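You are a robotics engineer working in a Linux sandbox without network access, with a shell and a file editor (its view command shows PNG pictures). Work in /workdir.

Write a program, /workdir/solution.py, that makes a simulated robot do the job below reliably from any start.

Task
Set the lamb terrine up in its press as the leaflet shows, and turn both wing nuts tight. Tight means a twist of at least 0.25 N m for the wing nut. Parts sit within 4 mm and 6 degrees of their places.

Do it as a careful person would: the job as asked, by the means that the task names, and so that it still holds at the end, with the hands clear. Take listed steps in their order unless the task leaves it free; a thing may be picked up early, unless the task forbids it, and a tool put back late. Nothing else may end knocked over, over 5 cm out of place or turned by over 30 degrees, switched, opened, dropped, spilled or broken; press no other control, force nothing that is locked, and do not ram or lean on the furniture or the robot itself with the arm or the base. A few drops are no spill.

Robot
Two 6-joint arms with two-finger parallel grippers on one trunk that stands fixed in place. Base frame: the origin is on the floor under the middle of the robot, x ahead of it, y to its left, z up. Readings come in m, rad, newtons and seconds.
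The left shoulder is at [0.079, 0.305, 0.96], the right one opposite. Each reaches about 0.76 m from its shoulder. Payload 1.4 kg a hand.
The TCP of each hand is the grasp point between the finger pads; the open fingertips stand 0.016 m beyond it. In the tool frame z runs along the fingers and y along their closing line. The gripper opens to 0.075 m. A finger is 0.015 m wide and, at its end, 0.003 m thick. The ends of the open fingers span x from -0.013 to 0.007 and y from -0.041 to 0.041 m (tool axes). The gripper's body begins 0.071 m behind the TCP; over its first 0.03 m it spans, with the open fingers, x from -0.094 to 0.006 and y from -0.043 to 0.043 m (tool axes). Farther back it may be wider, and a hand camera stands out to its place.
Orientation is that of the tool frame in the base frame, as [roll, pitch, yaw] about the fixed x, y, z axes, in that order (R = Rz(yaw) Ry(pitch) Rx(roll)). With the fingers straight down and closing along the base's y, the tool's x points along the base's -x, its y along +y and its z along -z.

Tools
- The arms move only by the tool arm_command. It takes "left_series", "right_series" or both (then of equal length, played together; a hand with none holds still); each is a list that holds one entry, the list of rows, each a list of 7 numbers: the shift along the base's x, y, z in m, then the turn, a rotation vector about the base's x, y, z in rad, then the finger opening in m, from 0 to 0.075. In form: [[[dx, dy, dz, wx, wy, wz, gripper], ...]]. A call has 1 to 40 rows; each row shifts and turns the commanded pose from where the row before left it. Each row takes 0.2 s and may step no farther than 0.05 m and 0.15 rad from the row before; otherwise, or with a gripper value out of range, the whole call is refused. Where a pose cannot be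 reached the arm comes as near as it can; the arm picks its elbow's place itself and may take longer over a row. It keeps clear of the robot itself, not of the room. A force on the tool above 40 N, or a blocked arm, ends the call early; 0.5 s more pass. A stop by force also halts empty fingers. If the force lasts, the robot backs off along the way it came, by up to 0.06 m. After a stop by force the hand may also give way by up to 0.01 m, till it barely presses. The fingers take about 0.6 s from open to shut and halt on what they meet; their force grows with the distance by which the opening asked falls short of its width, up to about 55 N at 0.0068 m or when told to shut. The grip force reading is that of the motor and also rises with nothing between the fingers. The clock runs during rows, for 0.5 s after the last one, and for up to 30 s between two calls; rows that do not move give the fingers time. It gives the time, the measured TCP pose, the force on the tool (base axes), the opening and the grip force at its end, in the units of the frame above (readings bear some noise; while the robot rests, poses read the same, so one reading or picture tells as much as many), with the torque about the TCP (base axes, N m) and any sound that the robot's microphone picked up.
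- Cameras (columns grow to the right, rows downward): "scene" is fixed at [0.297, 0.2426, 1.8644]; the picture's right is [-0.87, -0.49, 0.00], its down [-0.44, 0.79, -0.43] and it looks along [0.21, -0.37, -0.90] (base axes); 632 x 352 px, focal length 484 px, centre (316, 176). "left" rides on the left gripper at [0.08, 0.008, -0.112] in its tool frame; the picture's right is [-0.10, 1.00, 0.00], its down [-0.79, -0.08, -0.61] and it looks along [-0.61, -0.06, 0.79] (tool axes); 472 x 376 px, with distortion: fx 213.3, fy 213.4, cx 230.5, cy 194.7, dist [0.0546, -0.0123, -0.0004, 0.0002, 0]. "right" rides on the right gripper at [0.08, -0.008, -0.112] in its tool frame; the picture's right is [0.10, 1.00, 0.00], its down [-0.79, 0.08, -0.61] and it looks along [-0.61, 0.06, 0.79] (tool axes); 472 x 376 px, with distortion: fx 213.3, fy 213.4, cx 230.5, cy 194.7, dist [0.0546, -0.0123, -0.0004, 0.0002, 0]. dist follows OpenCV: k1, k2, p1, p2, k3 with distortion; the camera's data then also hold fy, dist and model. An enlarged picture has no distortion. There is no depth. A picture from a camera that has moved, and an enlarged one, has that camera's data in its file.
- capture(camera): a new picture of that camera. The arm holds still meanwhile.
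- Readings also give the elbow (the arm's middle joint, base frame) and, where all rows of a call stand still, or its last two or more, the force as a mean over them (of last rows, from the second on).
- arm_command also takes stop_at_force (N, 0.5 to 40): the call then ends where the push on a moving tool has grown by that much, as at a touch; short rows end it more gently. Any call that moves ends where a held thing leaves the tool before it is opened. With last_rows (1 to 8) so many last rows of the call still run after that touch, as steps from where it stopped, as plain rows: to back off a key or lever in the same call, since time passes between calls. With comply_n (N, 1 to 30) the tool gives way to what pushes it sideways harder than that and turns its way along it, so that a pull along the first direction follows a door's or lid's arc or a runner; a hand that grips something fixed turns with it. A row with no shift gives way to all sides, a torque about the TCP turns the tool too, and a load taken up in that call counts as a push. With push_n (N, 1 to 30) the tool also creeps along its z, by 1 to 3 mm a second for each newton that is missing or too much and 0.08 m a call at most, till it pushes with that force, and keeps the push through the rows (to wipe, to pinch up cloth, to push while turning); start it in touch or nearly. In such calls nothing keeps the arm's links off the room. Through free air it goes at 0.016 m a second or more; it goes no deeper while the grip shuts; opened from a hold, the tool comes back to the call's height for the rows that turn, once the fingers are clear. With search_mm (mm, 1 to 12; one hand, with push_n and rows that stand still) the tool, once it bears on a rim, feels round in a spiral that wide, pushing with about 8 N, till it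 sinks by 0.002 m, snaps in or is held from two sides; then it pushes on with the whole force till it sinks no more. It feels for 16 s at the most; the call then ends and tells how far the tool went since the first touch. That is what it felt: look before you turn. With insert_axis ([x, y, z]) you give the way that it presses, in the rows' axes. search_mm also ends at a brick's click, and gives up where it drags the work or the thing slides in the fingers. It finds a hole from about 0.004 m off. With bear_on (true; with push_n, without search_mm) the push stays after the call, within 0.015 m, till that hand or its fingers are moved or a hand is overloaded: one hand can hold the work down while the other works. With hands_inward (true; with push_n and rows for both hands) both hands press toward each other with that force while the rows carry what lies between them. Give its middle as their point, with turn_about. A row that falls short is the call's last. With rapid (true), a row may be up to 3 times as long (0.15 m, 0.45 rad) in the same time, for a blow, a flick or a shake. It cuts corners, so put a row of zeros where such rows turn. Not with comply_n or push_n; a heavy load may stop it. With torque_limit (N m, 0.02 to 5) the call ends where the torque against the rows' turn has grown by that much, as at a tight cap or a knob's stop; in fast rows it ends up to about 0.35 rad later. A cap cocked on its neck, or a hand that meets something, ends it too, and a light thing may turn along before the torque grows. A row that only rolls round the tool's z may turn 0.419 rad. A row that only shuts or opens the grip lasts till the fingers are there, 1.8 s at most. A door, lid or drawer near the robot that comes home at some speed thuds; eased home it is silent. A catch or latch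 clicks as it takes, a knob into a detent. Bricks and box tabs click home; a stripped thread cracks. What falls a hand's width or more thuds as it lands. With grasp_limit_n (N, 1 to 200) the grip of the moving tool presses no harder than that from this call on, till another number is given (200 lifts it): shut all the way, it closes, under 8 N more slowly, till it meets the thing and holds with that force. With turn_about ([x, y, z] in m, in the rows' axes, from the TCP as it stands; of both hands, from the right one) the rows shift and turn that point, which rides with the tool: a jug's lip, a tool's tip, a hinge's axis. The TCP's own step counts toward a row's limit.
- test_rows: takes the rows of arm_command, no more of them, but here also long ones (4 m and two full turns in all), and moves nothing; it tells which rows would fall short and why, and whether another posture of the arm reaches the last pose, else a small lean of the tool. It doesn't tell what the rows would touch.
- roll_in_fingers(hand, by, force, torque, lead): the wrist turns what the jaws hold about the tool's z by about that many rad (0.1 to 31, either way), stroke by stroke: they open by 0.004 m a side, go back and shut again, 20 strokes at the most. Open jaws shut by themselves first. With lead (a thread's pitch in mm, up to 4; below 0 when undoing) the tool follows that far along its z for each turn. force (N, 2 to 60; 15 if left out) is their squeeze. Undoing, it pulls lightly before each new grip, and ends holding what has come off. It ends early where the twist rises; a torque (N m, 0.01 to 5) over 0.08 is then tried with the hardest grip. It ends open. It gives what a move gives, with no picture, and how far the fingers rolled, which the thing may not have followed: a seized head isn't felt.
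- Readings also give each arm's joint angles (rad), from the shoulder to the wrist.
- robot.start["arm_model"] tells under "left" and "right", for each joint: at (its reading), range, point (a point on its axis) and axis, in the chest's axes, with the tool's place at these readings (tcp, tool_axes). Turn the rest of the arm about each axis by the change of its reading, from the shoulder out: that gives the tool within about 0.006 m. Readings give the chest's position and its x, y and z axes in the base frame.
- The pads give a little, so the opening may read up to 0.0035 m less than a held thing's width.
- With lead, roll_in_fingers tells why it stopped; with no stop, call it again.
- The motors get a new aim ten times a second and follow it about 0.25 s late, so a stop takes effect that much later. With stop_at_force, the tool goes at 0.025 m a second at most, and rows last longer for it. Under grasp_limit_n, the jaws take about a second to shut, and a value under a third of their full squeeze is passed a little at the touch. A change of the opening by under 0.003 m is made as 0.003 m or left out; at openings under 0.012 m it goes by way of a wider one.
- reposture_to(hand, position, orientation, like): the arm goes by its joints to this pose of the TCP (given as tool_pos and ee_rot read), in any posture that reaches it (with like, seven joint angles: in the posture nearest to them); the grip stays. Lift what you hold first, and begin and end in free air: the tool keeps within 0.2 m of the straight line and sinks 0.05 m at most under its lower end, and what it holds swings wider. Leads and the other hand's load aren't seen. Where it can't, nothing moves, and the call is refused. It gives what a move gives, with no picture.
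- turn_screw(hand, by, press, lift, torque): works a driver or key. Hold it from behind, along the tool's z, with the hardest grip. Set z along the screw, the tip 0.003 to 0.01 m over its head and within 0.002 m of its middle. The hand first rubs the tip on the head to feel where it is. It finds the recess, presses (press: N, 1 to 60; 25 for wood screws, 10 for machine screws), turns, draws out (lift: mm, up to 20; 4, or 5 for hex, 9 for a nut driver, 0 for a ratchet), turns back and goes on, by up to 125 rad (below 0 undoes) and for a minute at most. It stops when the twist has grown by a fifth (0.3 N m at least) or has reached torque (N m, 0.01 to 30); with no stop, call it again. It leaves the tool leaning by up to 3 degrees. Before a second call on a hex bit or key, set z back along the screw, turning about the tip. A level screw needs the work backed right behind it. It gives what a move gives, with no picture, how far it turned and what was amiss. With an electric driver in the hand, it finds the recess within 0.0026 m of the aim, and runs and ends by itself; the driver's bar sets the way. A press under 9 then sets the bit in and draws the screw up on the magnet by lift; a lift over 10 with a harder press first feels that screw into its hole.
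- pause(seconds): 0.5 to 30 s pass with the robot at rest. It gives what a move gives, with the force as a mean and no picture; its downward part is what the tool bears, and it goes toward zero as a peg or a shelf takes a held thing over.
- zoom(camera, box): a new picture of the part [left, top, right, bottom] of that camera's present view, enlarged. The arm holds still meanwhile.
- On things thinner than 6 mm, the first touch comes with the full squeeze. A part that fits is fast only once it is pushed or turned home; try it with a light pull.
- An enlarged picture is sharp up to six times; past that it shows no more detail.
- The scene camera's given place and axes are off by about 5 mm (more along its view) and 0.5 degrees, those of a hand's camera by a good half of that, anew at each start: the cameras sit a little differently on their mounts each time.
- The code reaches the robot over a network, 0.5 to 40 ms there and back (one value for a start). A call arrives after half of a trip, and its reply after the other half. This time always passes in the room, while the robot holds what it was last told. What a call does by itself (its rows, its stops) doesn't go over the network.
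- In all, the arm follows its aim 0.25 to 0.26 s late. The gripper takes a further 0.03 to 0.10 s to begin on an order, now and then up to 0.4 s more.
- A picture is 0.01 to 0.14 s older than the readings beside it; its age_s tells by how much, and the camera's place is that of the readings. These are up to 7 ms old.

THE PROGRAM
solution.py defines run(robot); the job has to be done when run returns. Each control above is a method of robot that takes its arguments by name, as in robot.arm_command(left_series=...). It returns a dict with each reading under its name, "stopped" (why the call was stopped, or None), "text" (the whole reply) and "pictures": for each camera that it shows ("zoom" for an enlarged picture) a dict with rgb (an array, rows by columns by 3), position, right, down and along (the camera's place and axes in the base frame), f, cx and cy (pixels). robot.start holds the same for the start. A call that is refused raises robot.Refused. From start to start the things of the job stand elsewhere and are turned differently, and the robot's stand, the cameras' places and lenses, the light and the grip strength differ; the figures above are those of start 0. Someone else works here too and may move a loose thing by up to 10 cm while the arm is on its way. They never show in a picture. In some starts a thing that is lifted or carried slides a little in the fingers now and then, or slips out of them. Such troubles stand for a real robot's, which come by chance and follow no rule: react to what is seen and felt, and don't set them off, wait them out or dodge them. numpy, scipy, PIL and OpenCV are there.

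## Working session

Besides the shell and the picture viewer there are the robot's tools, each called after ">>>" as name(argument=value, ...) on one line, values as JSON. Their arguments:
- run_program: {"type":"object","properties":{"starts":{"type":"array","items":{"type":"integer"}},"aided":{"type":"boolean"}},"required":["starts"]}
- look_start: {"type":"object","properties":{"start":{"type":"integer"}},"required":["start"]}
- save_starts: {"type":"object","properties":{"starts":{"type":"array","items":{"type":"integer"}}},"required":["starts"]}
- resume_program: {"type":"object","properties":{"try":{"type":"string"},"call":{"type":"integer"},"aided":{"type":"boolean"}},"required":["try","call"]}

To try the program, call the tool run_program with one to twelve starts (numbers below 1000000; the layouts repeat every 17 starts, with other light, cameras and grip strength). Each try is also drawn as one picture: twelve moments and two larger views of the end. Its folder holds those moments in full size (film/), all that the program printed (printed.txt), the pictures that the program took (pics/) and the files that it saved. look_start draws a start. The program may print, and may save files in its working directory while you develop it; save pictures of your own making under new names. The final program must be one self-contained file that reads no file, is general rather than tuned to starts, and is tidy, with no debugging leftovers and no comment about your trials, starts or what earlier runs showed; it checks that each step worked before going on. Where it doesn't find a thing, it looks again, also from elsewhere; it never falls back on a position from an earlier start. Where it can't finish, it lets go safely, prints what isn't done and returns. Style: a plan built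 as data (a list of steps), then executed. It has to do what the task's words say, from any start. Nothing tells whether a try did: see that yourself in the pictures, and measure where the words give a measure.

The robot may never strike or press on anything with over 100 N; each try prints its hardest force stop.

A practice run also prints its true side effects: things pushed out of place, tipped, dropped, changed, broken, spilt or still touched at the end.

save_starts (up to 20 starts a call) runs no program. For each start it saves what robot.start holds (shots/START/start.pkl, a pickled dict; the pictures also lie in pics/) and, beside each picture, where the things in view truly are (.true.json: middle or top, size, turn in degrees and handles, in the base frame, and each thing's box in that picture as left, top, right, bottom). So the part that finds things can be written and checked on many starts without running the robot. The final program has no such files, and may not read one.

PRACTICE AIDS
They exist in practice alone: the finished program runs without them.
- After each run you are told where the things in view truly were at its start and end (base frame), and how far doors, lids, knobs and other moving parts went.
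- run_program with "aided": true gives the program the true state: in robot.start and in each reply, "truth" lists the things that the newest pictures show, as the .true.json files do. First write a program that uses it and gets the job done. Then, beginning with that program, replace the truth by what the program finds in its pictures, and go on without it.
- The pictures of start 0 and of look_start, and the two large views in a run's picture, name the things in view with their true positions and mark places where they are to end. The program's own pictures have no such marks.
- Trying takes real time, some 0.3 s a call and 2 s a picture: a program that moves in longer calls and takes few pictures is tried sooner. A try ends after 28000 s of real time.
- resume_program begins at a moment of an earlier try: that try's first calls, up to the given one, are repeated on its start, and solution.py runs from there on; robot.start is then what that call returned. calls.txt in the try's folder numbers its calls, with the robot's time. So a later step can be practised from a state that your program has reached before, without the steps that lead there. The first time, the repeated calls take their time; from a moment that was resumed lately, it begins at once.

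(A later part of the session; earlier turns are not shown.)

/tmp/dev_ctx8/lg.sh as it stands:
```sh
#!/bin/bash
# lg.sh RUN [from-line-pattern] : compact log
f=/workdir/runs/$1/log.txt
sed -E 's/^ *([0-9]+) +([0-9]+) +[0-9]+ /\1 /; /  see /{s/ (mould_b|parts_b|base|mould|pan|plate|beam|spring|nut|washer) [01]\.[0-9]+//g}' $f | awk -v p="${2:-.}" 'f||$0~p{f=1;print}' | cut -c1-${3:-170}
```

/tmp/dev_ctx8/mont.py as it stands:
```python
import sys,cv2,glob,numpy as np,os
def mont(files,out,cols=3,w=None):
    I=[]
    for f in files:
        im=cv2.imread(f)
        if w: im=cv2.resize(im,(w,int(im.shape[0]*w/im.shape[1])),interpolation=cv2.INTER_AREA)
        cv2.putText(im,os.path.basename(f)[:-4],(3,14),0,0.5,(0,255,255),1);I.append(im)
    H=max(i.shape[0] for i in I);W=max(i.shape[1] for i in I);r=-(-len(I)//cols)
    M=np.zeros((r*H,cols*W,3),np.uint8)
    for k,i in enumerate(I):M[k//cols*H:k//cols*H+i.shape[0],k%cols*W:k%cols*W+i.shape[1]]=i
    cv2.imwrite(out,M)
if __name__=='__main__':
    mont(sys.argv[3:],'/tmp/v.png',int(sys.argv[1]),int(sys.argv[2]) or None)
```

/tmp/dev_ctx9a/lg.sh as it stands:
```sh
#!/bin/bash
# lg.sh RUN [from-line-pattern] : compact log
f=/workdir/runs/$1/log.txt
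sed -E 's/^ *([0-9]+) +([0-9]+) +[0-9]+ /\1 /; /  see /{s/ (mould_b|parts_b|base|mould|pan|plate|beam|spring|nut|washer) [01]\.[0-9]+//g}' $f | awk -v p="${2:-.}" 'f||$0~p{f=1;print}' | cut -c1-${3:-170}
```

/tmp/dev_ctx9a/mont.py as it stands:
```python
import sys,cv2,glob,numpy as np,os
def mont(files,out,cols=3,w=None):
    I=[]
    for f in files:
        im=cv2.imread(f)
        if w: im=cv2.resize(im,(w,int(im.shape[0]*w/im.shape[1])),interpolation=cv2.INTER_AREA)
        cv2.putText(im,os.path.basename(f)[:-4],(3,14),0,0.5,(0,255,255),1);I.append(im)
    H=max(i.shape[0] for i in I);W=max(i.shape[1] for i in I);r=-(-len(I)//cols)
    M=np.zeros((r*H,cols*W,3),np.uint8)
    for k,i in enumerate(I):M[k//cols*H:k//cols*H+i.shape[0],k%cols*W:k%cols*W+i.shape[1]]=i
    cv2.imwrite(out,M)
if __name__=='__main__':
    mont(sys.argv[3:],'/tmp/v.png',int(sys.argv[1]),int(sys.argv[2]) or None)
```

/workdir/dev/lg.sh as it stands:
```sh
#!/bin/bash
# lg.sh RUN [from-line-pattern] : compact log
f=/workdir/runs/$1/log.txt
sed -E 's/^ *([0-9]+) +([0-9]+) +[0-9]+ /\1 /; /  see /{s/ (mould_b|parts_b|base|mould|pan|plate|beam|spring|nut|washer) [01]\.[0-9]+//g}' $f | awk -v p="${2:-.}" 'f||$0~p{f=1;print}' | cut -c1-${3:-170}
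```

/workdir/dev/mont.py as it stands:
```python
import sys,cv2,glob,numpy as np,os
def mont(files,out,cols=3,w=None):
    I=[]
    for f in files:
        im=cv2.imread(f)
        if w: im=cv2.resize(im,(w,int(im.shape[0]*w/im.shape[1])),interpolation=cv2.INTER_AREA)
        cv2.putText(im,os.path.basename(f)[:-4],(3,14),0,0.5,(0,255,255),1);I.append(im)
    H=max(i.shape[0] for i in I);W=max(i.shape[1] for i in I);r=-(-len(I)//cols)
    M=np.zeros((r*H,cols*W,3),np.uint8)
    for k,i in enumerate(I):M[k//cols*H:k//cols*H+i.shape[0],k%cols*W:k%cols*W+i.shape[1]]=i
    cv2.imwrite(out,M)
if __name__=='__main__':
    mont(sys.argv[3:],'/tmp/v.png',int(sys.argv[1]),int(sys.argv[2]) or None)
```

>>> run_program(starts=[7,12,8,13], aided=true)

```text
start 7: the program ran to its end; ended at 328 s after 238 calls; force stops 0; side effects: none; picture: runs/023_start7/film.png
truly, at the start (base frame, m): press base middle [0.684, 0.059, 0.816], turned -88.0 degrees; drip pan middle [0.52, 0.215, 0.748], turned -90.0 degrees; terrine mould middle [0.405, 0.22, 0.77], turned -90.0 degrees; pressing plate middle [0.465, 0.073, 0.758], turned 0.0 degrees; press beam middle [0.533, -0.125, 0.748], turned -90.0 degrees; press spring middle [0.582, 0.023, 0.745], turned 1.0 degrees; thick washer middle [0.465, -0.16, 0.749], turned 90.0 degrees; press spring middle [0.486, -0.035, 0.755], turned 49.0 degrees; thick washer middle [0.465, -0.22, 0.749], turned 90.0 degrees; wing nut middle [0.578, -0.17, 0.738], turned 91.0 degrees; wing nut middle [0.393, -0.032, 0.748], turned -13.0 degrees; spout cap middle [0.392, 0.46, 0.748], turned 90.0 degrees; mixing wheel middle [0.392, 0.375, 0.754], turned 90.0 degrees; drying board middle [0.437, 0.42, 0.739], turned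 -90.0 degrees; shaker lid middle [0.477, 0.468, 0.766], turned 90.0 degrees; sealing ring middle [0.477, 0.375, 0.75], turned 90.0 degrees
truly, at the end (base frame, m): press base middle [0.422, 0.169, 0.826], turned -89.0 degrees; drip pan middle [0.55, 0.211, 0.748], turned -90.0 degrees; terrine mould middle [0.386, -0.174, 0.77], turned -90.0 degrees; pressing plate middle [0.65, -0.238, 0.748], turned 0.0 degrees; press beam middle [0.533, -0.125, 0.748], turned -90.0 degrees; press spring middle [0.582, 0.023, 0.745], turned 1.0 degrees; thick washer middle [0.465, -0.16, 0.749], turned 90.0 degrees; press spring middle [0.486, -0.035, 0.755], turned 49.0 degrees; thick washer middle [0.465, -0.22, 0.749], turned 90.0 degrees; wing nut middle [0.578, -0.17, 0.738], turned 91.0 degrees; wing nut middle [0.393, -0.032, 0.748], turned -13.0 degrees; spout cap middle [0.392, 0.46, 0.748], turned 90.0 degrees; mixing wheel middle [0.392, 0.375, 0.754], turned 90.0 degrees; drying board middle [0.437, 0.42, 0.739], turned -90.0 degrees

start 12: the program ran to its end; ended at 833 s after 559 calls; force stops 0; side effects: press nut1 is still touched; picture: runs/023_start12/film.png
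truly, at the start (base frame, m): press base middle [0.582, 0.051, 0.816], turned 94.0 degrees; drip pan middle [0.42, 0.215, 0.748], turned -90.0 degrees; terrine mould middle [0.305, 0.22, 0.77], turned -90.0 degrees; pressing plate middle [0.365, 0.073, 0.758], turned 0.0 degrees; press beam middle [0.433, -0.125, 0.748], turned -90.0 degrees; press spring middle [0.422, 0.023, 0.745], turned 95.0 degrees; thick washer middle [0.365, -0.16, 0.749], turned 90.0 degrees; press spring middle [0.367, -0.016, 0.755], turned -99.0 degrees; thick washer middle [0.365, -0.22, 0.749], turned 90.0 degrees; wing nut middle [0.293, -0.1, 0.748], turned 151.0 degrees; wing nut middle [0.309, -0.243, 0.748], turned 124.0 degrees; spout cap middle [0.292, 0.46, 0.748], turned 90.0 degrees; shaker lid middle [0.377, 0.468, 0.766], turned 90.0 degrees; mixing wheel middle [0.292, 0.375, 0.754], turned 90.0 degrees; press parts board middle [0.365, -0.125, 0.743], turned -90.0 degrees; drying board middle [0.337, 0.42, 0.739], turned -90.0 degrees
truly, at the end (base frame, m): press base middle [0.323, 0.169, 0.826], turned 91.0 degrees; drip pan middle [0.578, -0.192, 0.738], turned -179.0 degrees; terrine mould middle [0.449, 0.212, 0.77], turned -90.0 degrees; pressing plate middle [0.585, 0.276, 0.748], turned 23.0 degrees; press beam middle [0.433, -0.125, 0.748], turned -90.0 degrees; press spring middle [0.422, 0.023, 0.745], turned 95.0 degrees; thick washer middle [0.365, -0.16, 0.749], turned 90.0 degrees; press spring middle [0.367, -0.016, 0.755], turned -99.0 degrees; thick washer middle [0.365, -0.22, 0.749], turned 90.0 degrees; wing nut middle [0.293, -0.1, 0.748], turned 151.0 degrees; wing nut middle [0.326, 0.063, 0.944], turned -39.0 degrees; mould board middle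 [0.366, 0.174, 0.735], turned -90.0 degrees; press parts board middle [0.365, -0.125, 0.743], turned -90.0 degrees; mixing wheel middle [0.292, 0.375, 0.754], turned 90.0 degrees; sealing ring middle [0.377, 0.375, 0.75], turned 90.0 degrees; shaker beaker middle [0.48, 0.37, 0.796], turned -90.0 degrees

start 8: the program ran to its end; ended at 831 s after 544 calls; force stops 0; side effects: press nut1 is still touched; picture: runs/023_start8/film.png
truly, at the start (base frame, m): press base middle [0.635, 0.047, 0.816], turned -92.0 degrees; drip pan middle [0.463, 0.206, 0.748], turned -95.0 degrees; terrine mould middle [0.327, 0.217, 0.77], turned -98.0 degrees; pressing plate middle [0.397, 0.069, 0.758], turned -5.0 degrees; press beam middle [0.483, -0.125, 0.748], turned -90.0 degrees; press spring middle [0.543, -0.106, 0.739], turned 87.0 degrees; thick washer middle [0.415, -0.16, 0.749], turned 90.0 degrees; press spring middle [0.443, -0.072, 0.755], turned 2.0 degrees; thick washer middle [0.415, -0.22, 0.749], turned 90.0 degrees; wing nut middle [0.377, -0.096, 0.748], turned 86.0 degrees; wing nut middle [0.306, -0.025, 0.739], turned 81.0 degrees; mould board middle [0.405, 0.171, 0.735], turned -95.0 degrees; press parts board middle [0.415, -0.125, 0.743], turned -90.0 degrees; mixing wheel middle [0.342, 0.375, 0.754], turned 90.0 degrees; sealing ring middle [0.427, 0.375, 0.75], turned 90.0 degrees; shaker beaker middle [0.53, 0.37, 0.796], turned -90.0 degrees
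truly, at the end (base frame, m): press base middle [0.428, 0.168, 0.826], turned -99.0 degrees; drip pan middle [0.634, 0.246, 0.738], turned 175.0 degrees; terrine mould middle [0.327, 0.215, 0.77], turned -98.0 degrees; pressing plate middle [0.33, -0.193, 0.758], turned 90.0 degrees; press beam middle [0.483, -0.125, 0.748], turned -90.0 degrees; press spring middle [0.543, -0.106, 0.739], turned 87.0 degrees; thick washer middle [0.415, -0.16, 0.749], turned 90.0 degrees; press spring middle [0.443, -0.072, 0.755], turned 2.0 degrees; thick washer middle [0.415, -0.22, 0.749], turned 90.0 degrees; wing nut middle [0.377, -0.096, 0.748], turned 86.0 degrees; wing nut middle [0.413, 0.065, 0.922], turned 172.0 degrees; mould board middle [0.406, 0.17, 0.735], turned -94.0 degrees; press parts board middle [0.415, -0.125, 0.743], turned -90.0 degrees; shaker beaker middle [0.53, 0.37, 0.796], turned -90.0 degrees; sealing ring middle [0.427, 0.375, 0.75], turned 90.0 degrees; mixing wheel middle [0.342, 0.375, 0.754], turned 90.0 degrees

start 13: the program ran to its end; ended at 360 s after 236 calls; force stops 0; side effects: none; picture: runs/023_start13/film.png
truly, at the start (base frame, m): press base middle [0.63, 0.08, 0.816], turned 97.0 degrees; drip pan middle [0.464, 0.221, 0.748], turned -90.0 degrees; terrine mould middle [0.349, 0.226, 0.77], turned -90.0 degrees; pressing plate middle [0.409, 0.079, 0.758], turned 0.0 degrees; press beam middle [0.483, -0.125, 0.748], turned -90.0 degrees; press spring middle [0.512, 0.107, 0.755], turned -112.0 degrees; thick washer middle [0.415, -0.16, 0.749], turned 90.0 degrees; press spring middle [0.51, 0.026, 0.744], turned 44.0 degrees; thick washer middle [0.415, -0.22, 0.749], turned 90.0 degrees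; wing nut middle [0.527, -0.118, 0.738], turned 90.0 degrees; wing nut middle [0.367, -0.075, 0.748], turned -91.0 degrees; press parts board middle [0.415, -0.125, 0.743], turned -90.0 degrees; spout cap middle [0.342, 0.46, 0.748], turned 90.0 degrees; mixing wheel middle [0.342, 0.375, 0.754], turned 90.0 degrees; shaker lid middle [0.427, 0.468, 0.766], turned 90.0 degrees; drying board middle [0.387, 0.42, 0.739], turned -90.0 degrees
truly, at the end (base frame, m): press base middle [0.37, 0.104, 0.826], turned 93.0 degrees; drip pan middle [0.489, 0.225, 0.748], turned -91.0 degrees; terrine mould middle [0.348, -0.187, 0.77], turned -90.0 degrees; pressing plate middle [0.339, 0.29, 0.758], turned 0.0 degrees; press beam middle [0.483, -0.125, 0.748], turned -90.0 degrees; press spring middle [0.513, 0.107, 0.755], turned -112.0 degrees; thick washer middle [0.415, -0.16, 0.749], turned 90.0 degrees; press spring middle [0.51, 0.026, 0.744], turned 42.0 degrees; thick washer middle [0.415, -0.22, 0.749], turned 90.0 degrees; wing nut middle [0.527, -0.118, 0.738], turned 90.0 degrees; wing nut middle [0.367, -0.075, 0.748], turned -91.0 degrees; spout cap middle [0.342, 0.46, 0.748], turned 90.0 degrees; mixing wheel middle [0.342, 0.375, 0.754], turned 90.0 degrees; drying board middle [0.387, 0.42, 0.739], turned -90.0 degrees; shaker lid middle [0.427, 0.468, 0.766], turned 90.0 degrees; tea towel middle [0.438, -0.429, 0.759], its own corners [[0.587, -0.384, 0.737], [0.45, -0.407, 0.737], [0.318, -0.503, 0.748], [0.409, -0.442, 0.788]], 19% lying open
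```

```bash
cd /workdir/dev; for s in 7 13; do echo "== $s"; grep -E " T |END|PRINT|Error|Trouble" ../runs/023_start$s/log.txt | cut -c1-140; done; for s in 12 8; do echo "== $s"; ./lg.sh 023_start$s . 300 | grep -E "TRIAL|END|STOPPED|TEXT|lag|Trouble|Error" | cut -c1-260 | sed 's/0\.\([0-9][0-9][0-9]\)/\1/g'; done
```

```text
== 7
 171   249   433 T there is no way to bring the nut to its place
 189   271   476 T there is no way to bring the nut to its place
 207   294   516 T there is no way to bring the nut to its place
 225   317   554 T there is no way to bring the nut to its place
 238   328   571 END Traceback (most recent call last):
AttributeError: 'NoneType' object has no attribute 'point'
== 13
 165   257  1004 T there is no way to bring the nut to its place
 184   286  1057 T there is no way to bring the nut to its place
 203   314  1108 T there is no way to bring the nut to its place
 222   343  1156 T there is no way to bring the nut to its place
 236   360  1180 END Traceback (most recent call last):
AttributeError: 'NoneType' object has no attribute 'point'
== 12
236 TRIAL s_rosette 1 6s h0 10.8 [2.069 2.119] h 7.8 [ 2.916 -487] true [323, 064, 924] [322, 064, 922] [324, 063, 919] [324, 063, 919] tilt 1.8
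238 lag [ 1.327 -1.01   4.173]
260 TRIAL s_raster 1 7s h0 10.7 [2.048 1.108] h 6.1 [1.036 263] true [322, 065, 926] [322, 064, 922] [324, 063, 918] [324, 063, 918] tilt 0.8
262 lag [ 1.9   -764  1.254]
283 TEXT ['the left tool went since the first touch: [0012, -0025, -0042]']
284 TRIAL s_builtin 1 20s h0 10.9 [1.904 1.34 ] h 6.1 [-219 -1.623] true [324, 065, 926] [323, 066, 922] [324, 063, 918] [324, 063, 918] tilt 0.9
286 lag [-5.38   2.649 13.797]
310 TRIAL s_rosette 0 1s h0 7.5 [ 795 -1.375] h 7.5 [ 795 -1.375] true [321, 064, 925] [324, 063, 918] [324, 063, 918] [324, 063, 918] tilt 0.5
312 lag [-2.402  561  7.122]
342 TRIAL s_raster 8 44s h0 14.3 [1.404 1.836] h 11.2 [-1.148 -487] true [323, 066, 922] [323, 066, 922] [325, 062, 918] [325, 062, 918] tilt 1.6
344 lag [-663 -725  6.051]
367 TEXT ['the left tool went since the first touch: [-0002, -0007, -0002]']
368 TRIAL s_builtin 1 20s h0 10.5 [1.933 2.825] h 10.3 [1.389 1.848] true [322, 063, 925] [322, 064, 922] [322, 063, 922] [322, 063, 922] tilt 3.1
370 lag [ 5.478 -4.122 14.82 ]
399 TRIAL s_rosette 7 33s h0 10.2 [-1.219  1.455] h 6.4 [-1.499 -473] true [323, 061, 926] [323, 062, 922] [325, 062, 918] [325, 062, 918] tilt 0.6
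401 lag [ 692 -661  7.223]
432 TRIAL s_raster 8 44s h0 11.0 [-667  1.595] h 10.8 [-5.742 -1.151] true [324, 0.06, 926] [322, 061, 922] [326, 057, 922] [326, 057, 922] tilt 1.7
434 lag [ 1.306 -2.169  7.543]
457 TEXT ['the left tool went since the first touch: [-0002, -0005, 0.0]']
458 TRIAL s_builtin 1 19s h0 10.4 [-327  1.974] h 9.7 [-1.304  2.072] true [323, 0.06, 927] [322, 061, 922] [322, 0.06, 922] [322, 0.06, 922] tilt 2.4
460 lag [ 4.052 -3.854 13.93 ]
488 TRIAL s_rosette 8 38s h0 10.4 [-1.756 -2.103] h 10.3 [-6.468 -4.419] true [326, 0.06, 926] [327, 059, 922] [329, 055, 922] [329, 055, 922] tilt 2.4
490 lag [ 1.777 -2.212  7.366]
510 TRIAL s_raster 0 1s h0 7.5 [ 241 -1.073] h 7.5 [ 241 -1.073] true [327, 0.06, 925] [326, 061, 918] [326, 061, 918] [326, 061, 918] tilt 0.4
512 lag [-166 -967  9.549]
533 TRIAL s_builtin 0 1s h0 8.6 [-0.37  0.04] h 8.6 [-0.37  0.04] true [328, 059, 926] [326, 061, 0.92] [326, 061, 0.92] [326, 061, 0.92] tilt 0.8
535 lag [-667 -038  4.794]
554 TRIAL s_rosette 0 1s h0 7.2 [ 413 -1.311] h 7.2 [ 413 -1.311] true [326, 061, 925] [325, 061, 918] [325, 061, 918] [325, 061, 918] tilt 0.5
556 lag [ 1.13  -1.253  4.785]
559 END ^^^^^^^^^^^^^^^^^^^^^^^^^^^^^^^^^
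== 8
236 TRIAL s_rosette 1 6s h0 11.1 [1.859 434] h 7.9 [ 3.632 -0.29 ] true [0.41, 064, 924] [0.41, 064, 922] [0.41, 062, 918] [0.41, 062, 918] tilt 0.3
238 lag [ 572 -523  4.95 ]
263 TRIAL s_raster 1 7s h0 10.5 [ 1.014 -732] h 5.4 [ 1.688 -645] true [0.41, 062, 927] [0.41, 062, 922] [0.41, 062, 918] [0.41, 062, 918] tilt 0.1
265 lag [ 1.058 -186  1.57 ]
285 TEXT ['the left tool went since the first touch: [0009, -0002, -0002]']
286 TRIAL s_builtin 1 20s h0 10.6 [2.078 1.015] h 9.6 [462 672] true [0.41, 063, 926] [409, 064, 922] [0.41, 064, 922] [0.41, 064, 922] tilt 2.5
288 lag [ 781 -1.305 25.195]
312 TRIAL s_rosette 3 15s h0 10.4 [1.613 1.385] h 5.5 [ 071 -754] true [408, 064, 924] [408, 063, 922] [0.41, 062, 918] [0.41, 062, 918] tilt 0.9
314 lag [-1.259  1.13  15.23 ]
332 TRIAL s_raster 1 7s h0 10.3 [1.288 2.074] h 5.9 [ 1.205 -1.762] true [408, 064, 925] [408, 064, 922] [411, 062, 919] [411, 062, 919] tilt 0.7
334 lag [-478 -267  1.579]
354 TEXT ['the left tool went since the first touch: [0008, -0001, -0001]']
355 TRIAL s_builtin 1 20s h0 10.5 [1.719 1.664] h 9.7 [-118  981] true [408, 063, 925] [408, 063, 922] [409, 063, 922] [409, 063, 922] tilt 2.1
357 lag [-1.535 -3.515 21.8  ]
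392 TRIAL s_rosette 8 38s h0 10.4 [-1.844  647] h 10.4 [-3.171 -1.438] true [409, 0.06, 926] [409, 061, 922] [412, 059, 922] [411, 059, 922] tilt 2.0
394 lag [-406  186 1619]
422 TRIAL s_raster 8 44s h0 10.4 [-1.488  1.35 ] h 10.3 [-3.594 -965] true [409, 061, 927] [409, 061, 922] [411, 058, 922] [411, 058, 922] tilt 1.8
424 lag [-924 -912 1223]
445 TEXT ['the left tool went since the first touch: [0008, -0003, 0001]']
446 TRIAL s_builtin 1 20s h0 10.3 [-1.471  1.522] h 9.6 [-3.388  673] true [409, 059, 926] [409, 0.06, 922] [0.41, 059, 922] [0.41, 059, 922] tilt 2.1
448 lag [ 1.525 -1.697 22.419]
478 TRIAL s_rosette 8 38s h0 10.5 [-1.339 -1.087] h 9.9 [-6.315 -3.671] true [412, 059, 926] [411, 059, 922] [414, 055, 922] [414, 055, 922] tilt 1.9
480 lag [ 1.148 -1.5   1038]
510 TRIAL s_raster 3 17s h0 11.0 [-1.557 -1.938] h 7.0 [ 1.292 -1.542] true [413, 0.06, 923] [413, 0.06, 922] [412, 061, 919] [412, 061, 919] tilt 1.2
512 lag [-0.51   488  4.693]
533 TEXT ['the left tool went since the first touch: [0007, -0001, 0001]']
534 TRIAL s_builtin 1 20s h0 10.5 [-1.15  -1.557] h 9.9 [-2.501 -2.141] true [413, 058, 927] [412, 059, 922] [413, 059, 922] [413, 059, 922] tilt 1.7
536 lag [-4.216 -3.588 23.65 ]
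544 END ^^^^^^^^^^^^^^^^^^^^^^^^^^^^^^^^^^^^^^^^^^^^^^^^^^^^^^^^^^^
```

```bash
cd /workdir/dev && ./lg.sh 022_start2 "^857 " | head -9 | cut -c1-140;  ./lg.sh 022_start2 "STEP run the" | head -9 | cut -c1-140; ./lg.sh 022_start2 "STEP set the mould" | head -14 | cut -c1-140; ./lg.sh 022_start2 "STEP start the second" | head -22 | cut -c1-140; ./lg.sh 022_start13 "STEP start the first" | head -20 | cut -c1-140; sed -n 95,175p f_belief.py
```

```text
857   feel_in True 8 16.4(-0,0) 16.4(-0,0) 16.1(0,0) 13.9(-0,-0) 11.7(0,0) 10.4(0,1) 10.3(0,-0) 8.5(0,0)
858   bear -0.3 dz [-0.78]
859   wind 180 off -0.2 1.2 -0.4 yaw 0.5 M [ 0.03 -0.12  0.16] F [ 0. -1.  3.] lag7 -0.005 gap 41.6 h 8.9
860   bear 0.7 dz [-0.05]
861   bear 0.0 dz [0.18]
861 let_go left
864   see 191 left f887 z3.4 *nut 0.81(-5 17 2|0/0)
864 STATE 12 call 864
864 STEP start the second wing nut False
1162 STEP run the wing nuts down False
1162 turn_nut nut 20 0.0018
1166   see 231 left f370 z2.2 *base 0.96(1 15 -0|0/0)
1167   see 232 left f887 z1.1 *nut 0.45(-5 17 2|0/0)
1169   see 233 left f790 z1.7 *nut 0.37(-5 18 3|0/0)
1170   see 234 left f709 z2.3 *nut 0.75(-5 17 -2|0/0)
1171   settle -1.2 -0.0 8.0 a0.7 > 1x > 0.1 0.6 1.7 a0.1
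1172   shut [41.8]
1173   wind 171 off 0.1 -2.6 0.6 yaw 0.7 M [ 0.04 -0.25  0.05] F [ 2. -2.  4.] lag7 -0.015 gap 41.8 h 4.9
326 STEP set the mould in the pan False
326   misfit mould 210.6
326 take mould
326 route mould
326    -> left lean 14 w58 [586 157 785 t166 y-88] to [382 130 770 t0 y90]
331   see 77 left f412 z2.4 *mould 0.85(1 24 0|0/0)
333   see 78 left f533 z1.7 *mould 0.88(1 24 0|0/0)
334   settle -0.0 2.1 1.0 a0.4 > 1x > 0.7 1.1 0.4 a0.1
336   see 79 left f510 z1.5 *mould 0.89(1 24 0|0/0)
339   settle -1.4 -0.1 -0.8 a0.3 > 3x > 0.1 -0.3 -0.4 a0.2
340   shut [60.1]
340 PRINT set the mould in the pan: the fingers missed the mould
340 STATE 3 call 340
340 STEP set the mould in the pan 1
864 STEP start the second wing nut False
864   misfit nut 162.0
864 take nut
864 inspect nut
869   see 192 right f1188 z4.1 *nut 0.88(10 16 0|89/90)
871   see 193 right f1098 z0.3 *nut 0.88(10 16 -1|89/90)
871 route nut
871    -> right lean 49 w43 [441 -115 756 t131 y-147] to [360 -121 740 t0 y30]
874   see 194 right f1278 z1.7 *nut 0.71(10 16 -0|90/90)
876   see 195 right f1276 z0.6 *nut 0.73(10 16 -0|90/90)
876   settle -0.0 0.2 -0.8 a0.4 > 0x > -0.0 0.2 -0.8 a0.4
878   see 196 right f1184 z1.5 *nut 0.73(10 16 -0|90/90)
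882   settle 0.3 -2.2 -0.8 a0.2 > 4x > 0.6 0.3 -0.3 a0.1
883   shut [0.0]
883 PRINT start the second wing nut: the fingers missed the nut
883 STATE 13 call 883
883 STEP start the second wing nut 1
883 free left
884 free right
901   see 197 scene f1633 z4.0
901   see 198 scene f1633 z2.6
901   misfit nut 163.6
661 STEP start the first wing nut False
661   misfit nut 371.8
661   misfit nut 443.5
661 take nut
661 inspect nut
664   see 154 right f1294 z2.4 *nut 0.80(4 -1 -0|90/90)
665 route nut
665    -> right lean 50 w43 [357 -74 755 t130 y179] to [351 -120 739 t0 y0]
667 RESYNC right [  16.2   -28.99   74.78 -120.43  -73.79 -238.87]
668   see 155 right f1281 z1.2 *nut 0.84(4 -1 -1|90/90)
670   see 156 right f1261 z1.4 *nut 0.83(4 -1 -1|90/90)
674   settle 0.6 2.2 2.0 a6.5 > 4x > -0.5 -3.0 -0.6 a2.0
676   see 157 right f1184 z0.9 *nut 0.84(4 -1 -1|90/90)
680   settle -1.2 -0.9 2.1 a1.7 > 4x > -0.1 -1.1 -0.0 a1.2
681   shut [0.0]
681 PRINT start the first wing nut: the fingers missed the nut
681 STATE 10 call 681
681 STEP start the first wing nut 1
681 free left
682 free right
        self.merit, self.inspected = 0.0, False
        belief.add(self, np.zeros(6))

    def own_pose(self, step):
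        return self.pose if step is None else nudged(self.pose, step[self.slot], apply(self.pose, self.shape.middle))

    def place(self, step=None):
        return self.hand.place(step) @ self.own_pose(step) if self.hand else self.own_pose(step)

    def centre(self, step=None):
        return apply(self.place(step), self.shape.middle)

    def own_twists(self):
        return twist_about(self.centre(), self.hand.place()[:3, :3] if self.hand else np.eye(3))

    def twists(self):
        return self.belief.rows(self, self.own_twists()) + (self.hand.twists() if self.hand else 0)

    def correct(self, step):
        if self.pose is not None:
            self.pose = self.own_pose(step)

    def loosen(self, spread, about=None):
        """Allows for a chance move: a shift, and a turn about the thing's middle or another of its points."""
        lever = ORIGIN if about is None else self.pose[:3, :3] @ (about - self.shape.middle)
        self.belief.loosen(self.belief.rows(self, (twist_about(lever) * spread).T).T)

    def set(self, place, spread, eye=None):
        """Forgets where the thing was: it is at this place, as seen by this eye."""
        self.hand, self.pose, self.inspected = None, place, False
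        self.belief.redefine(self, np.linalg.solve(self.own_twists(), eye.twists()) if eye else 0)
        self.loosen(spread)

    def grip(self, hand, grasp):
        """The fingers have shut on the thing, and brought it midway between them and square to their pads."""
        own = inverse(hand.place()) @ self.place()
        pinch, closing = apply(own, grasp.point), own[:3, :3] @ grasp.tool[:3, 1]
        self.pose = nudged(own, np.r_[-pinch * Y_AXIS, turn_vector(align(closing, Y_AXIS))], pinch)
        self.hand, self.grasp, hand.held = hand, grasp, self
        self.belief.redefine(self, 0)
        self.loosen(spread_of((1.5, 0.3, 1.5), 2.5 if self.kind.small else (2, 3, 1)), grasp.point)

    def hold(self):
        """The grasp as it is now."""
        return Grasp(inverse(self.pose), self.grasp.point, self.grasp.width, self.grasp.opening, 0.0)

    def hand_over(self, hand):
        """From now on the thing moves with this hand, or with none."""
        place, twists = self.place(), self.twists()
        self.hand, self.pose = hand, inverse(hand.place()) @ place if hand else place
        self.belief.redefine(self, np.linalg.solve(self.own_twists(), twists - (hand.twists() if hand else 0)))

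    def slack(self, eye):
        """The ways in which the thing may seem off in one view alone, as no model of a shape is exact."""
        ray, axis = unit(self.centre() - eye), self.place()[:3, 2]
        across = unit(np.cross(ray, axis))
        return block_diag(*(np.c_[first, across, np.cross(first, across)] for first in (ray, axis))) * self.kind.slack

    def support(self, contour, place):
        return self.kind.support(contour, place)


class Fingers:
    """A hand's own fingers, as something for its camera to see."""

    def __init__(self, hand):
        self.shape, self.place, self.twists = gripper_shape(round(hand.gap / MM, 1), False), hand.place, hand.twists

    def centre(self, step=None):
        return self.place(step)[:3, 3]

    def slack(self, eye):
        return np.diag(spread_of(0.15, 0.05))

    def support(self, contour, place):
        return contour.support()


class Camera:
    """A camera that is fixed in the room or rides on a hand, some way off its reported pose."""
```

```bash
cd /workdir/dev && python mont.py 4 360 ../runs/022_start2/see{191,232,233,234,195,196}.jpg ../runs/022_start13/see{156,157}.jpg; cat i_plan.py
```

```text
# ---------------------------------------------------------------- planning

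# For each part: how high it sits above the foot of the base, and how far above that it meets its guides.
SEATS = {"pan": (0.025, 0.006), "mould": (0.03, 0.004), "plate": (0.076, 0.014), "beam": (0.112, 0.06),
         "spring": (0.128, 0.044), "washer": (0.158, 0.014), "nut": (0.161, 0.011)}
HOVER = 0.04
ELBOW_ROOM = 0.012
STILL = np.eye(4)
# A move is a pair of poses: the tool is moved by the first in the base frame and by the second in its own.
TAKING = [(STILL, STILL), (STILL, pose(-UP * HOVER)), (pose(UP * HOVER), STILL), (STILL, pose(-UP * HOVER / 2))]


class Station:
    """A place at which a thing is taken or put, with the price of doing so by each hand, variant and grasp."""

    def __init__(self, hands, kind, grasps, place, moves, obstacles, skews=(), rocks=(), symmetries=None):
        self.hands, self.grasps, self.place, self.moves, self.obstacles = hands, grasps, place, moves, obstacles
        self.load = kind.load if kind else 0.0
        # A choice among grasps leaves some reach to spare for the one grasp that comes of it.
        self.spare = 0.04 if len(grasps) > 1 else 0.005
        self.symmetries = kind.symmetries if symmetries is None else symmetries
        slacks = np.array([ORIGIN] + [axis * sign * angle * DEG for axis, angles in ((X_AXIS, skews), (Y_AXIS, rocks))
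                                      for angle in angles for sign in (1, -1)])
        holds = np.array([grasp.tool for grasp in grasps])
        pivots = pose(np.array([grasp.pinch for grasp in grasps]))
        holds = holds @ pivots @ pose(ORIGIN, Rotation.from_rotvec(slacks).as_matrix())[:, None] @ inverse(pivots)
        self.tools = (place @ self.symmetries[:, None, None] @ holds).reshape(-1, len(grasps), 4, 4)
        hull = gripper_shape(round(grasps[0].opening / MM)).hull
        above = (self.tools[..., 2, :3] @ hull.T).min(-1) + self.tools[..., 2, 3] > TABLE + MM
        slack_prices = np.tile(np.linalg.norm(slacks * [4, 2.5, 0], axis=1), len(self.symmetries))[:, None]
        self.prices = np.array([slack_prices + self.reach_prices(hand, above) for hand in hands])
        self.checked = np.zeros(len(grasps), bool)

    def reach_prices(self, hand, usable):
        distances = np.linalg.norm((self.tools[..., :3, 3] - hand.chain.foot)[..., :2], axis=-1)
        margins = np.where(usable & (distances < 0.8), np.inf, 0)
        for outer, inner in self.moves:
            open_ = margins > self.spare
            margins[open_] = np.minimum(margins[open_], hand.postures(outer @ self.tools[open_] @ inner, self.load)[1])
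        return np.where(margins > self.spare, 0.7 * np.exp(-(np.maximum(margins, 0) - 0.04) / 0.06) + distances, np.inf)

    def check(self, grasp):
        """Adds the price of coming near to other things with this grasp."""
        variants = np.flatnonzero(np.isfinite(self.prices[:, :, grasp]).any(0))
        tools = np.concatenate([outer @ self.tools[variants, grasp] @ inner for outer, inner in self.moves])
        gripper = round(self.grasps[grasp].opening / MM)
        tips, body = (clearance(shape, tools, self.obstacles, 0.015).reshape(len(self.moves), -1).min(0)
                      for shape in (gripper_shape(gripper, False), gripper_shape()))
        price = 0.6 * np.maximum(0, 1 - tips / 0.006) ** 2 + (1 - body / 0.015) ** 2
        self.prices[:, variants, grasp] += np.where((tips > self.spare / 40) & (body > self.spare / 20), price, np.inf)
        self.checked[grasp] = True

    def table(self):
        """The price for each hand and grasp."""
        return self.prices.min(1)

    def best(self):
        """The cheapest hand and grasp, by their numbers, or None."""
        while True:
            table = self.table() + [grasp.cost for grasp in self.grasps]
            hand, grasp = np.unravel_index(table.argmin(), table.shape)
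            if not np.isfinite(table[hand, grasp]):
                return None
            if self.checked[grasp]:
                return hand, grasp
            self.check(grasp)

    def choice(self, hand, grasp):
        """The best tool pose for this hand and grasp, and the symmetry of the thing that goes with it."""
        variant = self.prices[hand, :, grasp].argmin()
        return self.tools[variant, grasp], self.symmetries[variant * len(self.symmetries) // len(self.tools)]


def seat_place(base, name, side=0):
    return base @ pose((side * POST, 0, SEATS[name][0]))


def seat_station(hands, thing, grasps, place, obstacles):
    """Where a part goes down into its seat; a nut also has to be turned by half a turn at a time."""
    up = place[:3, 2]
    moves = [(pose(up * rise), STILL) for rise in np.linspace(SEATS[thing.name][1] + 0.015, 0, 4)]
    symmetries = thing.kind.symmetries
    if thing.name == "nut":
        symmetries = np.array([turned(UP * yaw) for yaw in np.arange(0, 360, 10) * DEG])
        moves += [(pose(up * rise) @ turned(-up * angle * DEG, place[:3, 3]), STILL)
                  for angle in (181, -6, 90, 45, 135) for rise in (0.012, -0.008)]
    return Station(hands, thing.kind, grasps, place, moves, obstacles, symmetries=symmetries)


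def press_before(bench, site, name):
    """The base at a site, with the parts that come before the named one."""
    earlier = list(SEATS)[:list(SEATS).index(name)]
    return [(bench.base.shape, site)] + [(bench.named(part)[0].shape, seat_place(site, part, side)) for part in earlier
                                         for side in ((1, -1) if len(bench.named(part)) > 1 else (0,))]


def reach(bench, points):
    """How far the points lie from the nearer arm."""
    return np.min([np.linalg.norm((points - hand.chain.foot)[..., :2], axis=-1) for hand in bench.hands], axis=0)


def spots(bench, thing, reserved, movable=()):
    """Places on the boards and behind them at which the thing may be set down.

    Each comes with its price and with those of the movable things that would have to leave it first."""
    kind, boards = thing.kind, bench.floors()[:2]
    middle = (bench.boards[0].centre() + bench.boards[1].centre()) / 2
    grid = np.meshgrid(np.arange(-0.09, 0.1 if kind.small else 0.26, 0.0125), np.arange(-0.3, 0.3, 0.0125), 0.0)
    tops = np.stack(grid, -1).reshape(-1, 3) + middle
    tops[:, 2] = ground(boards, tops)
    fixed = reserved + bench.solids([thing, *bench.boards, *movable]) + [(FITTINGS, boards[1][1])] + bench.surroundings()
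    rests = kind.rests if thing.name == "nut" else kind.rests[:1]
    found = []
    for lie in lies(kind, rests, (30 if kind.small else 22.5) * DEG):
        places = shifted(lie, tops)
        feet = apply(places, kind.shape.middle + (kind.shape.hull - kind.shape.middle) * (1.3 if kind.small else 0.4))
        on_board = (ground(boards, feet.reshape(-1, 3)).reshape(len(places), -1) > TABLE + BOARD / 2).all(1)
        places = places[on_board | (tops[:, 0] > middle[0]) & (clearance(kind.shape, places, boards) > 0.01)]
        for other in fixed:
            places = places[clearance(kind.shape, places, [other], ELBOW_ROOM) >= ELBOW_ROOM]
        gaps = np.array([clearance(kind.shape, places, others, 0.03) for others in
                         [fixed] + [[(other.shape, other.place())] for other in movable]])
        blocked = gaps < ELBOW_ROOM
        prices = 0.5 * (1 - np.where(blocked, 0.03, gaps).min(0) / 0.03) + 2.5 * blocked.sum(0)
        prices += 4 * np.maximum(0, reach(bench, places[:, :3, 3]) - 0.47)
        for _ in range(10):
            if np.isfinite(prices).any():
                best = prices.argmin()
                found.append((prices[best], places[best], list(itertools.compress(movable, blocked[1:, best]))))
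                prices[np.linalg.norm(places[:, :2, 3] - places[best, :2, 3], axis=1) < 0.04] = np.inf
    beam = bench.named("beam")[0]
    if kind.small and beam.seat:
        top = flat_pose(*beam.centre() + UP * 0.008, yaw_of(beam.place()))
        found += [(0.2, top @ pose(X_AXIS * x) @ lie, []) for x in (-0.05, 0, 0.05) for lie in lies(kind, rests[:1], 30 * DEG)]
    return sorted(found, key=lambda spot: spot[0])


def station_at(bench, thing, place, obstacles, putting=False):
    """A station at which the thing lies loose."""
    kind = thing.kind
    return Station(bench.hands, kind, kind.grasps, place, TAKING, obstacles, kind.skews,
                   kind.rocks if putting and place[2, 2] > 0.9 else ())


def cheapest(start, goal, stops=()):
    """The cheapest way from one station to another, with up to two of the stops (put, take, price) on the way.

    Returns its price and its visits, each a station with the numbers of the hand and the grasp."""
    costs = np.array([grasp.cost for grasp in start.grasps])
    while True:
        tables = [goal.table() + costs]
        if stops:
            puts, takes = (np.array([stop[k].table() for stop in stops]) for k in (0, 1))
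            puts += np.array([stop[2] for stop in stops])[:, None, None] + 1.0 + costs
            onward = []
            for _ in range(2):
                onward.append((takes + tables[-1]).reshape(len(stops), -1))
                tables.append((puts + onward[-1].min(1)[:, None, None]).min(0))
        totals = (start.table() + np.array(tables)).reshape(len(tables), -1)
        count, hold = np.unravel_index(totals.argmin(), totals.shape)
        if not np.isfinite(totals[count, hold]):
            return np.inf, None
        visits = [(start, divmod(hold, len(costs)))]
        for level in range(count - 1, -1, -1):
            stop = (puts[(slice(None), *visits[-1][1])] + onward[level].min(1)).argmin()
            visits += [(stops[stop][0], visits[-1][1]), (stops[stop][1], divmod(onward[level][stop].argmin(), len(costs)))]
        visits.append((goal, visits[-1][1]))
        unchecked = [(station, grasp) for station, (_, grasp) in visits if not station.checked[grasp]]
        if not unchecked:
            return totals[count, hold], visits
        for station, grasp in unchecked:
            station.check(grasp)


def route(bench, thing, goal):
    """The first leg of the cheapest way to bring a thing to a station.

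    Returns the hand, the grasp, its tool pose and the station to go to."""
    obstacles = bench.obstacles([thing])
    start = station_at(bench, thing, thing.place(), obstacles)
    price, visits = cheapest(start, goal)
    if price > 3.5 and start.best():
        price, visits = cheapest(start, goal, [
            (station_at(bench, thing, place, obstacles, True), station_at(bench, thing, place, obstacles), crowding)
            for crowding, place, _ in spots(bench, thing, [])])
    if visits is None:
        raise Trouble(f"there is no way to bring the {thing.name} to its place")
    hand, grasp = visits[0][1]
    tool, symmetry = start.choice(hand, grasp)
    grasp = thing.kind.grasps[grasp]
    return bench.hands[hand], grasp.moved(symmetry @ grasp.tool), tool, visits[1][0]


def fetch_price(bench, site, thing, place, without=()):
    """The price of fetching a part from this place when its turn has come."""
    order = list(SEATS)
    gone = [other for other in bench.things[3:] if order.index(other.name) < order.index(thing.name)]
    press = press_before(bench, site, thing.name)
    start = station_at(bench, thing, place, bench.obstacles([thing, bench.base, *gone, *without]) + press)
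    goal = start if thing.kind.small else seat_station(bench.hands, thing, thing.kind.grasps,
                                                       seat_place(site, thing.name), press)
    return cheapest(start, goal)[0]


def plan_parking(bench, site, movers, room, waiting=()):
    """Moves the movers out of the room, in thought, and whatever lies where they are to go. Returns the moves or None."""
    if not movers:
        return []
    thing, poses = movers[0], [other.pose for other in bench.things]
    movable = [other for other in bench.things[3:] if not (other is thing or other in waiting or other.seat)]
    starts = functools.cache(lambda *gone: station_at(bench, thing, thing.place(), bench.obstacles([thing, *gone])))
    if not starts().best():
        return None
    queue = [(price - 2.3 * sum(other in movers for other in blockers), False, place, blockers)
             for price, place, blockers in spots(bench, thing, room, movable if len(waiting) < 3 else ())]
    tries = 0
    while queue and tries < (2 if waiting else 4):
        price, weighed, place, blockers = queue.pop(np.argmin([entry[0] for entry in queue]))
        if not weighed:
            there = cheapest(starts(*blockers), station_at(bench, thing, place, bench.obstacles([thing, *blockers]), True))[0]
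            back = fetch_price(bench, site, thing, place, movers + blockers) if np.isfinite(there) else np.inf
            if np.isfinite(back):
                queue.append((price + there + back - 4, True, place, blockers))
            continue
        tries += 1
        first = plan_parking(bench, site, blockers, room + [(thing.shape, place)], [*waiting, thing])
        if first is not None:
            thing.pose, done = place, [other for other, _ in first]
            rest = plan_parking(bench, site, [other for other in movers[1:] if other not in done], room,
                                [*waiting, thing, *done])
            if rest is not None:
                return first + [(thing, place)] + rest
        for other, old in zip(bench.things, poses):
            other.pose = old
    return None


def plan_carry(bench, site, without=()):
    """The poses through which both hands carry the base to a site, and each hand's tool pose in the base's frame."""
    base, start = bench.base, bench.base.place()
    obstacles = bench.obstacles([base, *without])
    site = min(site @ base.kind.symmetries, key=lambda place: np.linalg.norm(difference(place, start)))
    for lift in np.arange(0.05, 0.125, 0.005):
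        top_a, top_b = (flat_pose(*place[:2, 3], TABLE + lift, yaw_of(place)) for place in (start, site))
        across = line(top_a, top_b, 0.03)
        if clearance(base.shape, lifted(across, -0.024), obstacles).min() > 0.008:
            break
    else:
        return None
    path = np.array([start, top_a, *across, site])
    moves = [(place @ inverse(start), inner) for place in (start, site) for inner in (STILL, pose(-UP * HOVER))]
    moves += [(place @ inverse(start), STILL) for place in path[1:-1]]
    holds = {}
    for hand in bench.hands:
        symmetry = base.kind.symmetries[[int(hand.side * start[1, 0] < 0)]]
        station = Station([hand], base.kind, base.kind.grasps, start, moves, obstacles, symmetries=symmetry)
        best = station.best()
        if best is None:
            return None
        holds[hand] = inverse(start) @ station.choice(*best)[0]
    return path, holds


def footing(bench, places):
    """For places of the base, how far each foot and each post stands inside the edge of a board."""
    points = apply(places, np.r_[FEET, [(POST, 0, 0), (-POST, 0, 0)]])
    return np.max([(board.shape.high - np.abs(apply(inverse(board.place()), points)))[..., :2].min(-1)
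                   for board in bench.boards], axis=0)


def within_reach(bench, site):
    """Whether every part can be put into the press at this site."""
    return all(seat_station(bench.hands, thing, thing.kind.grasps, seat_place(site, thing.name, side),
                            press_before(bench, site, thing.name)).best() for thing, side in turns(bench))


def choose_site(bench):
    """A place on the boards at which the press can be built, and the things that have to leave first, with their spots."""
    base, boards = bench.base, bench.floors()[:2]
    middle, heading = (bench.boards[0].centre() + bench.boards[1].centre()) / 2, wrap(yaw_of(boards[0][1]), np.pi)
    places = np.array([flat_pose(middle[0] + x, middle[1] + y, TABLE + BOARD, heading + (90 + yaw) * DEG) for x, y, yaw in
                       itertools.product(np.arange(-0.1, 0.08, 0.005), np.arange(-0.18, 0.2, 0.008), (0, -4, 4))])

    def reaches():
        return reach(bench, apply(places, [(x, 0, 0) for x in (POST, -POST, 0)]))

    feet = footing(bench, places)
    places = places[(feet[:, 2:].min(1) > 0.012) & (reaches().max(1) < 0.48)
                    & (footing(bench, shifted(places, -0.016 * X_AXIS))[:, 4:].min(1) > 0.012)]
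    places = places[clearance(base.shape, places, [(FITTINGS, boards[1][1])] + bench.surroundings()) > 0.01]
    loose = [thing for thing in bench.things[3:] if not thing.seat]
    gaps = np.array([clearance(base.shape, places, [(thing.shape, thing.place())], 0.03) for thing in loose])
    prices = np.array([0.7 if thing.kind.small else 1.0 for thing in loose]) @ np.where(gaps < 0.8 * ELBOW_ROOM, 1, 0.5 - gaps / 0.06)
    # With its front feet off the board the base still stands, but it leans; with only one of them off it rocks.
    feet = footing(bench, places)
    prices += np.select([feet[:, :2].min(1) > 0.012, feet[:, :2].max(1) < -0.01], [0, 1.5], 2.5) + 25 * np.ptp(feet[:, :2], axis=1)
    prices += 15 * np.maximum(0, reaches() - 0.42).sum(1) + 50 * np.maximum(0, 0.022 - feet.min(1).clip(0.012))
    for _ in range(25):
        if not np.isfinite(prices).any():
            break
        site, blocking = places[prices.argmin()], gaps[:, prices.argmin()] < 0.8 * ELBOW_ROOM
        prices[np.linalg.norm(apply(places, base.shape.hull) - apply(site, base.shape.hull), axis=2).max(1) < 0.014] = np.inf
        movers = list(itertools.compress(loose, blocking))
        carry = plan_carry(bench, site, movers)
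        if carry and within_reach(bench, shifted(site, 0.006 * X_AXIS)):
            movers += [thing for thing in loose if thing not in movers and thing.kind.small
                       and np.isinf(fetch_price(bench, site, thing, thing.place(), movers))]
            path, holds = carry
            room = [(base.shape, site)] + [(gripper_shape(45), path[k] @ hold) for k in (0, -1) for hold in holds.values()]
            starts = {thing: station_at(bench, thing, thing.place(), bench.obstacles(movers)) for thing in movers}
            if not all(start.best() for start in starts.values()):
                continue
            lanes = [(gripper_shape(30), start.choice(*start.best())[0]) for thing, start in starts.items()
                     if thing.kind.small and np.isinf(fetch_price(bench, site, thing, thing.place(), movers))
                     and clearance(base.shape, site[None], [(thing.shape, thing.place())])[0] > 0]
            poses = [thing.pose for thing in loose]
            moves = plan_parking(bench, site, movers, room + lanes)
            carry = moves is not None and plan_carry(bench, site)
            for thing, old in zip(loose, poses):
                thing.pose = old
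            if carry:
                return site, moves
    raise Trouble("there is no site for the base within reach")


def turns(bench):
    """Each part with the side of the base that it goes to."""
    return [(thing, side) for name in SEATS for thing, side in zip(bench.named(name), (1, -1) if name in STOCK[7:] else (0,))]
```

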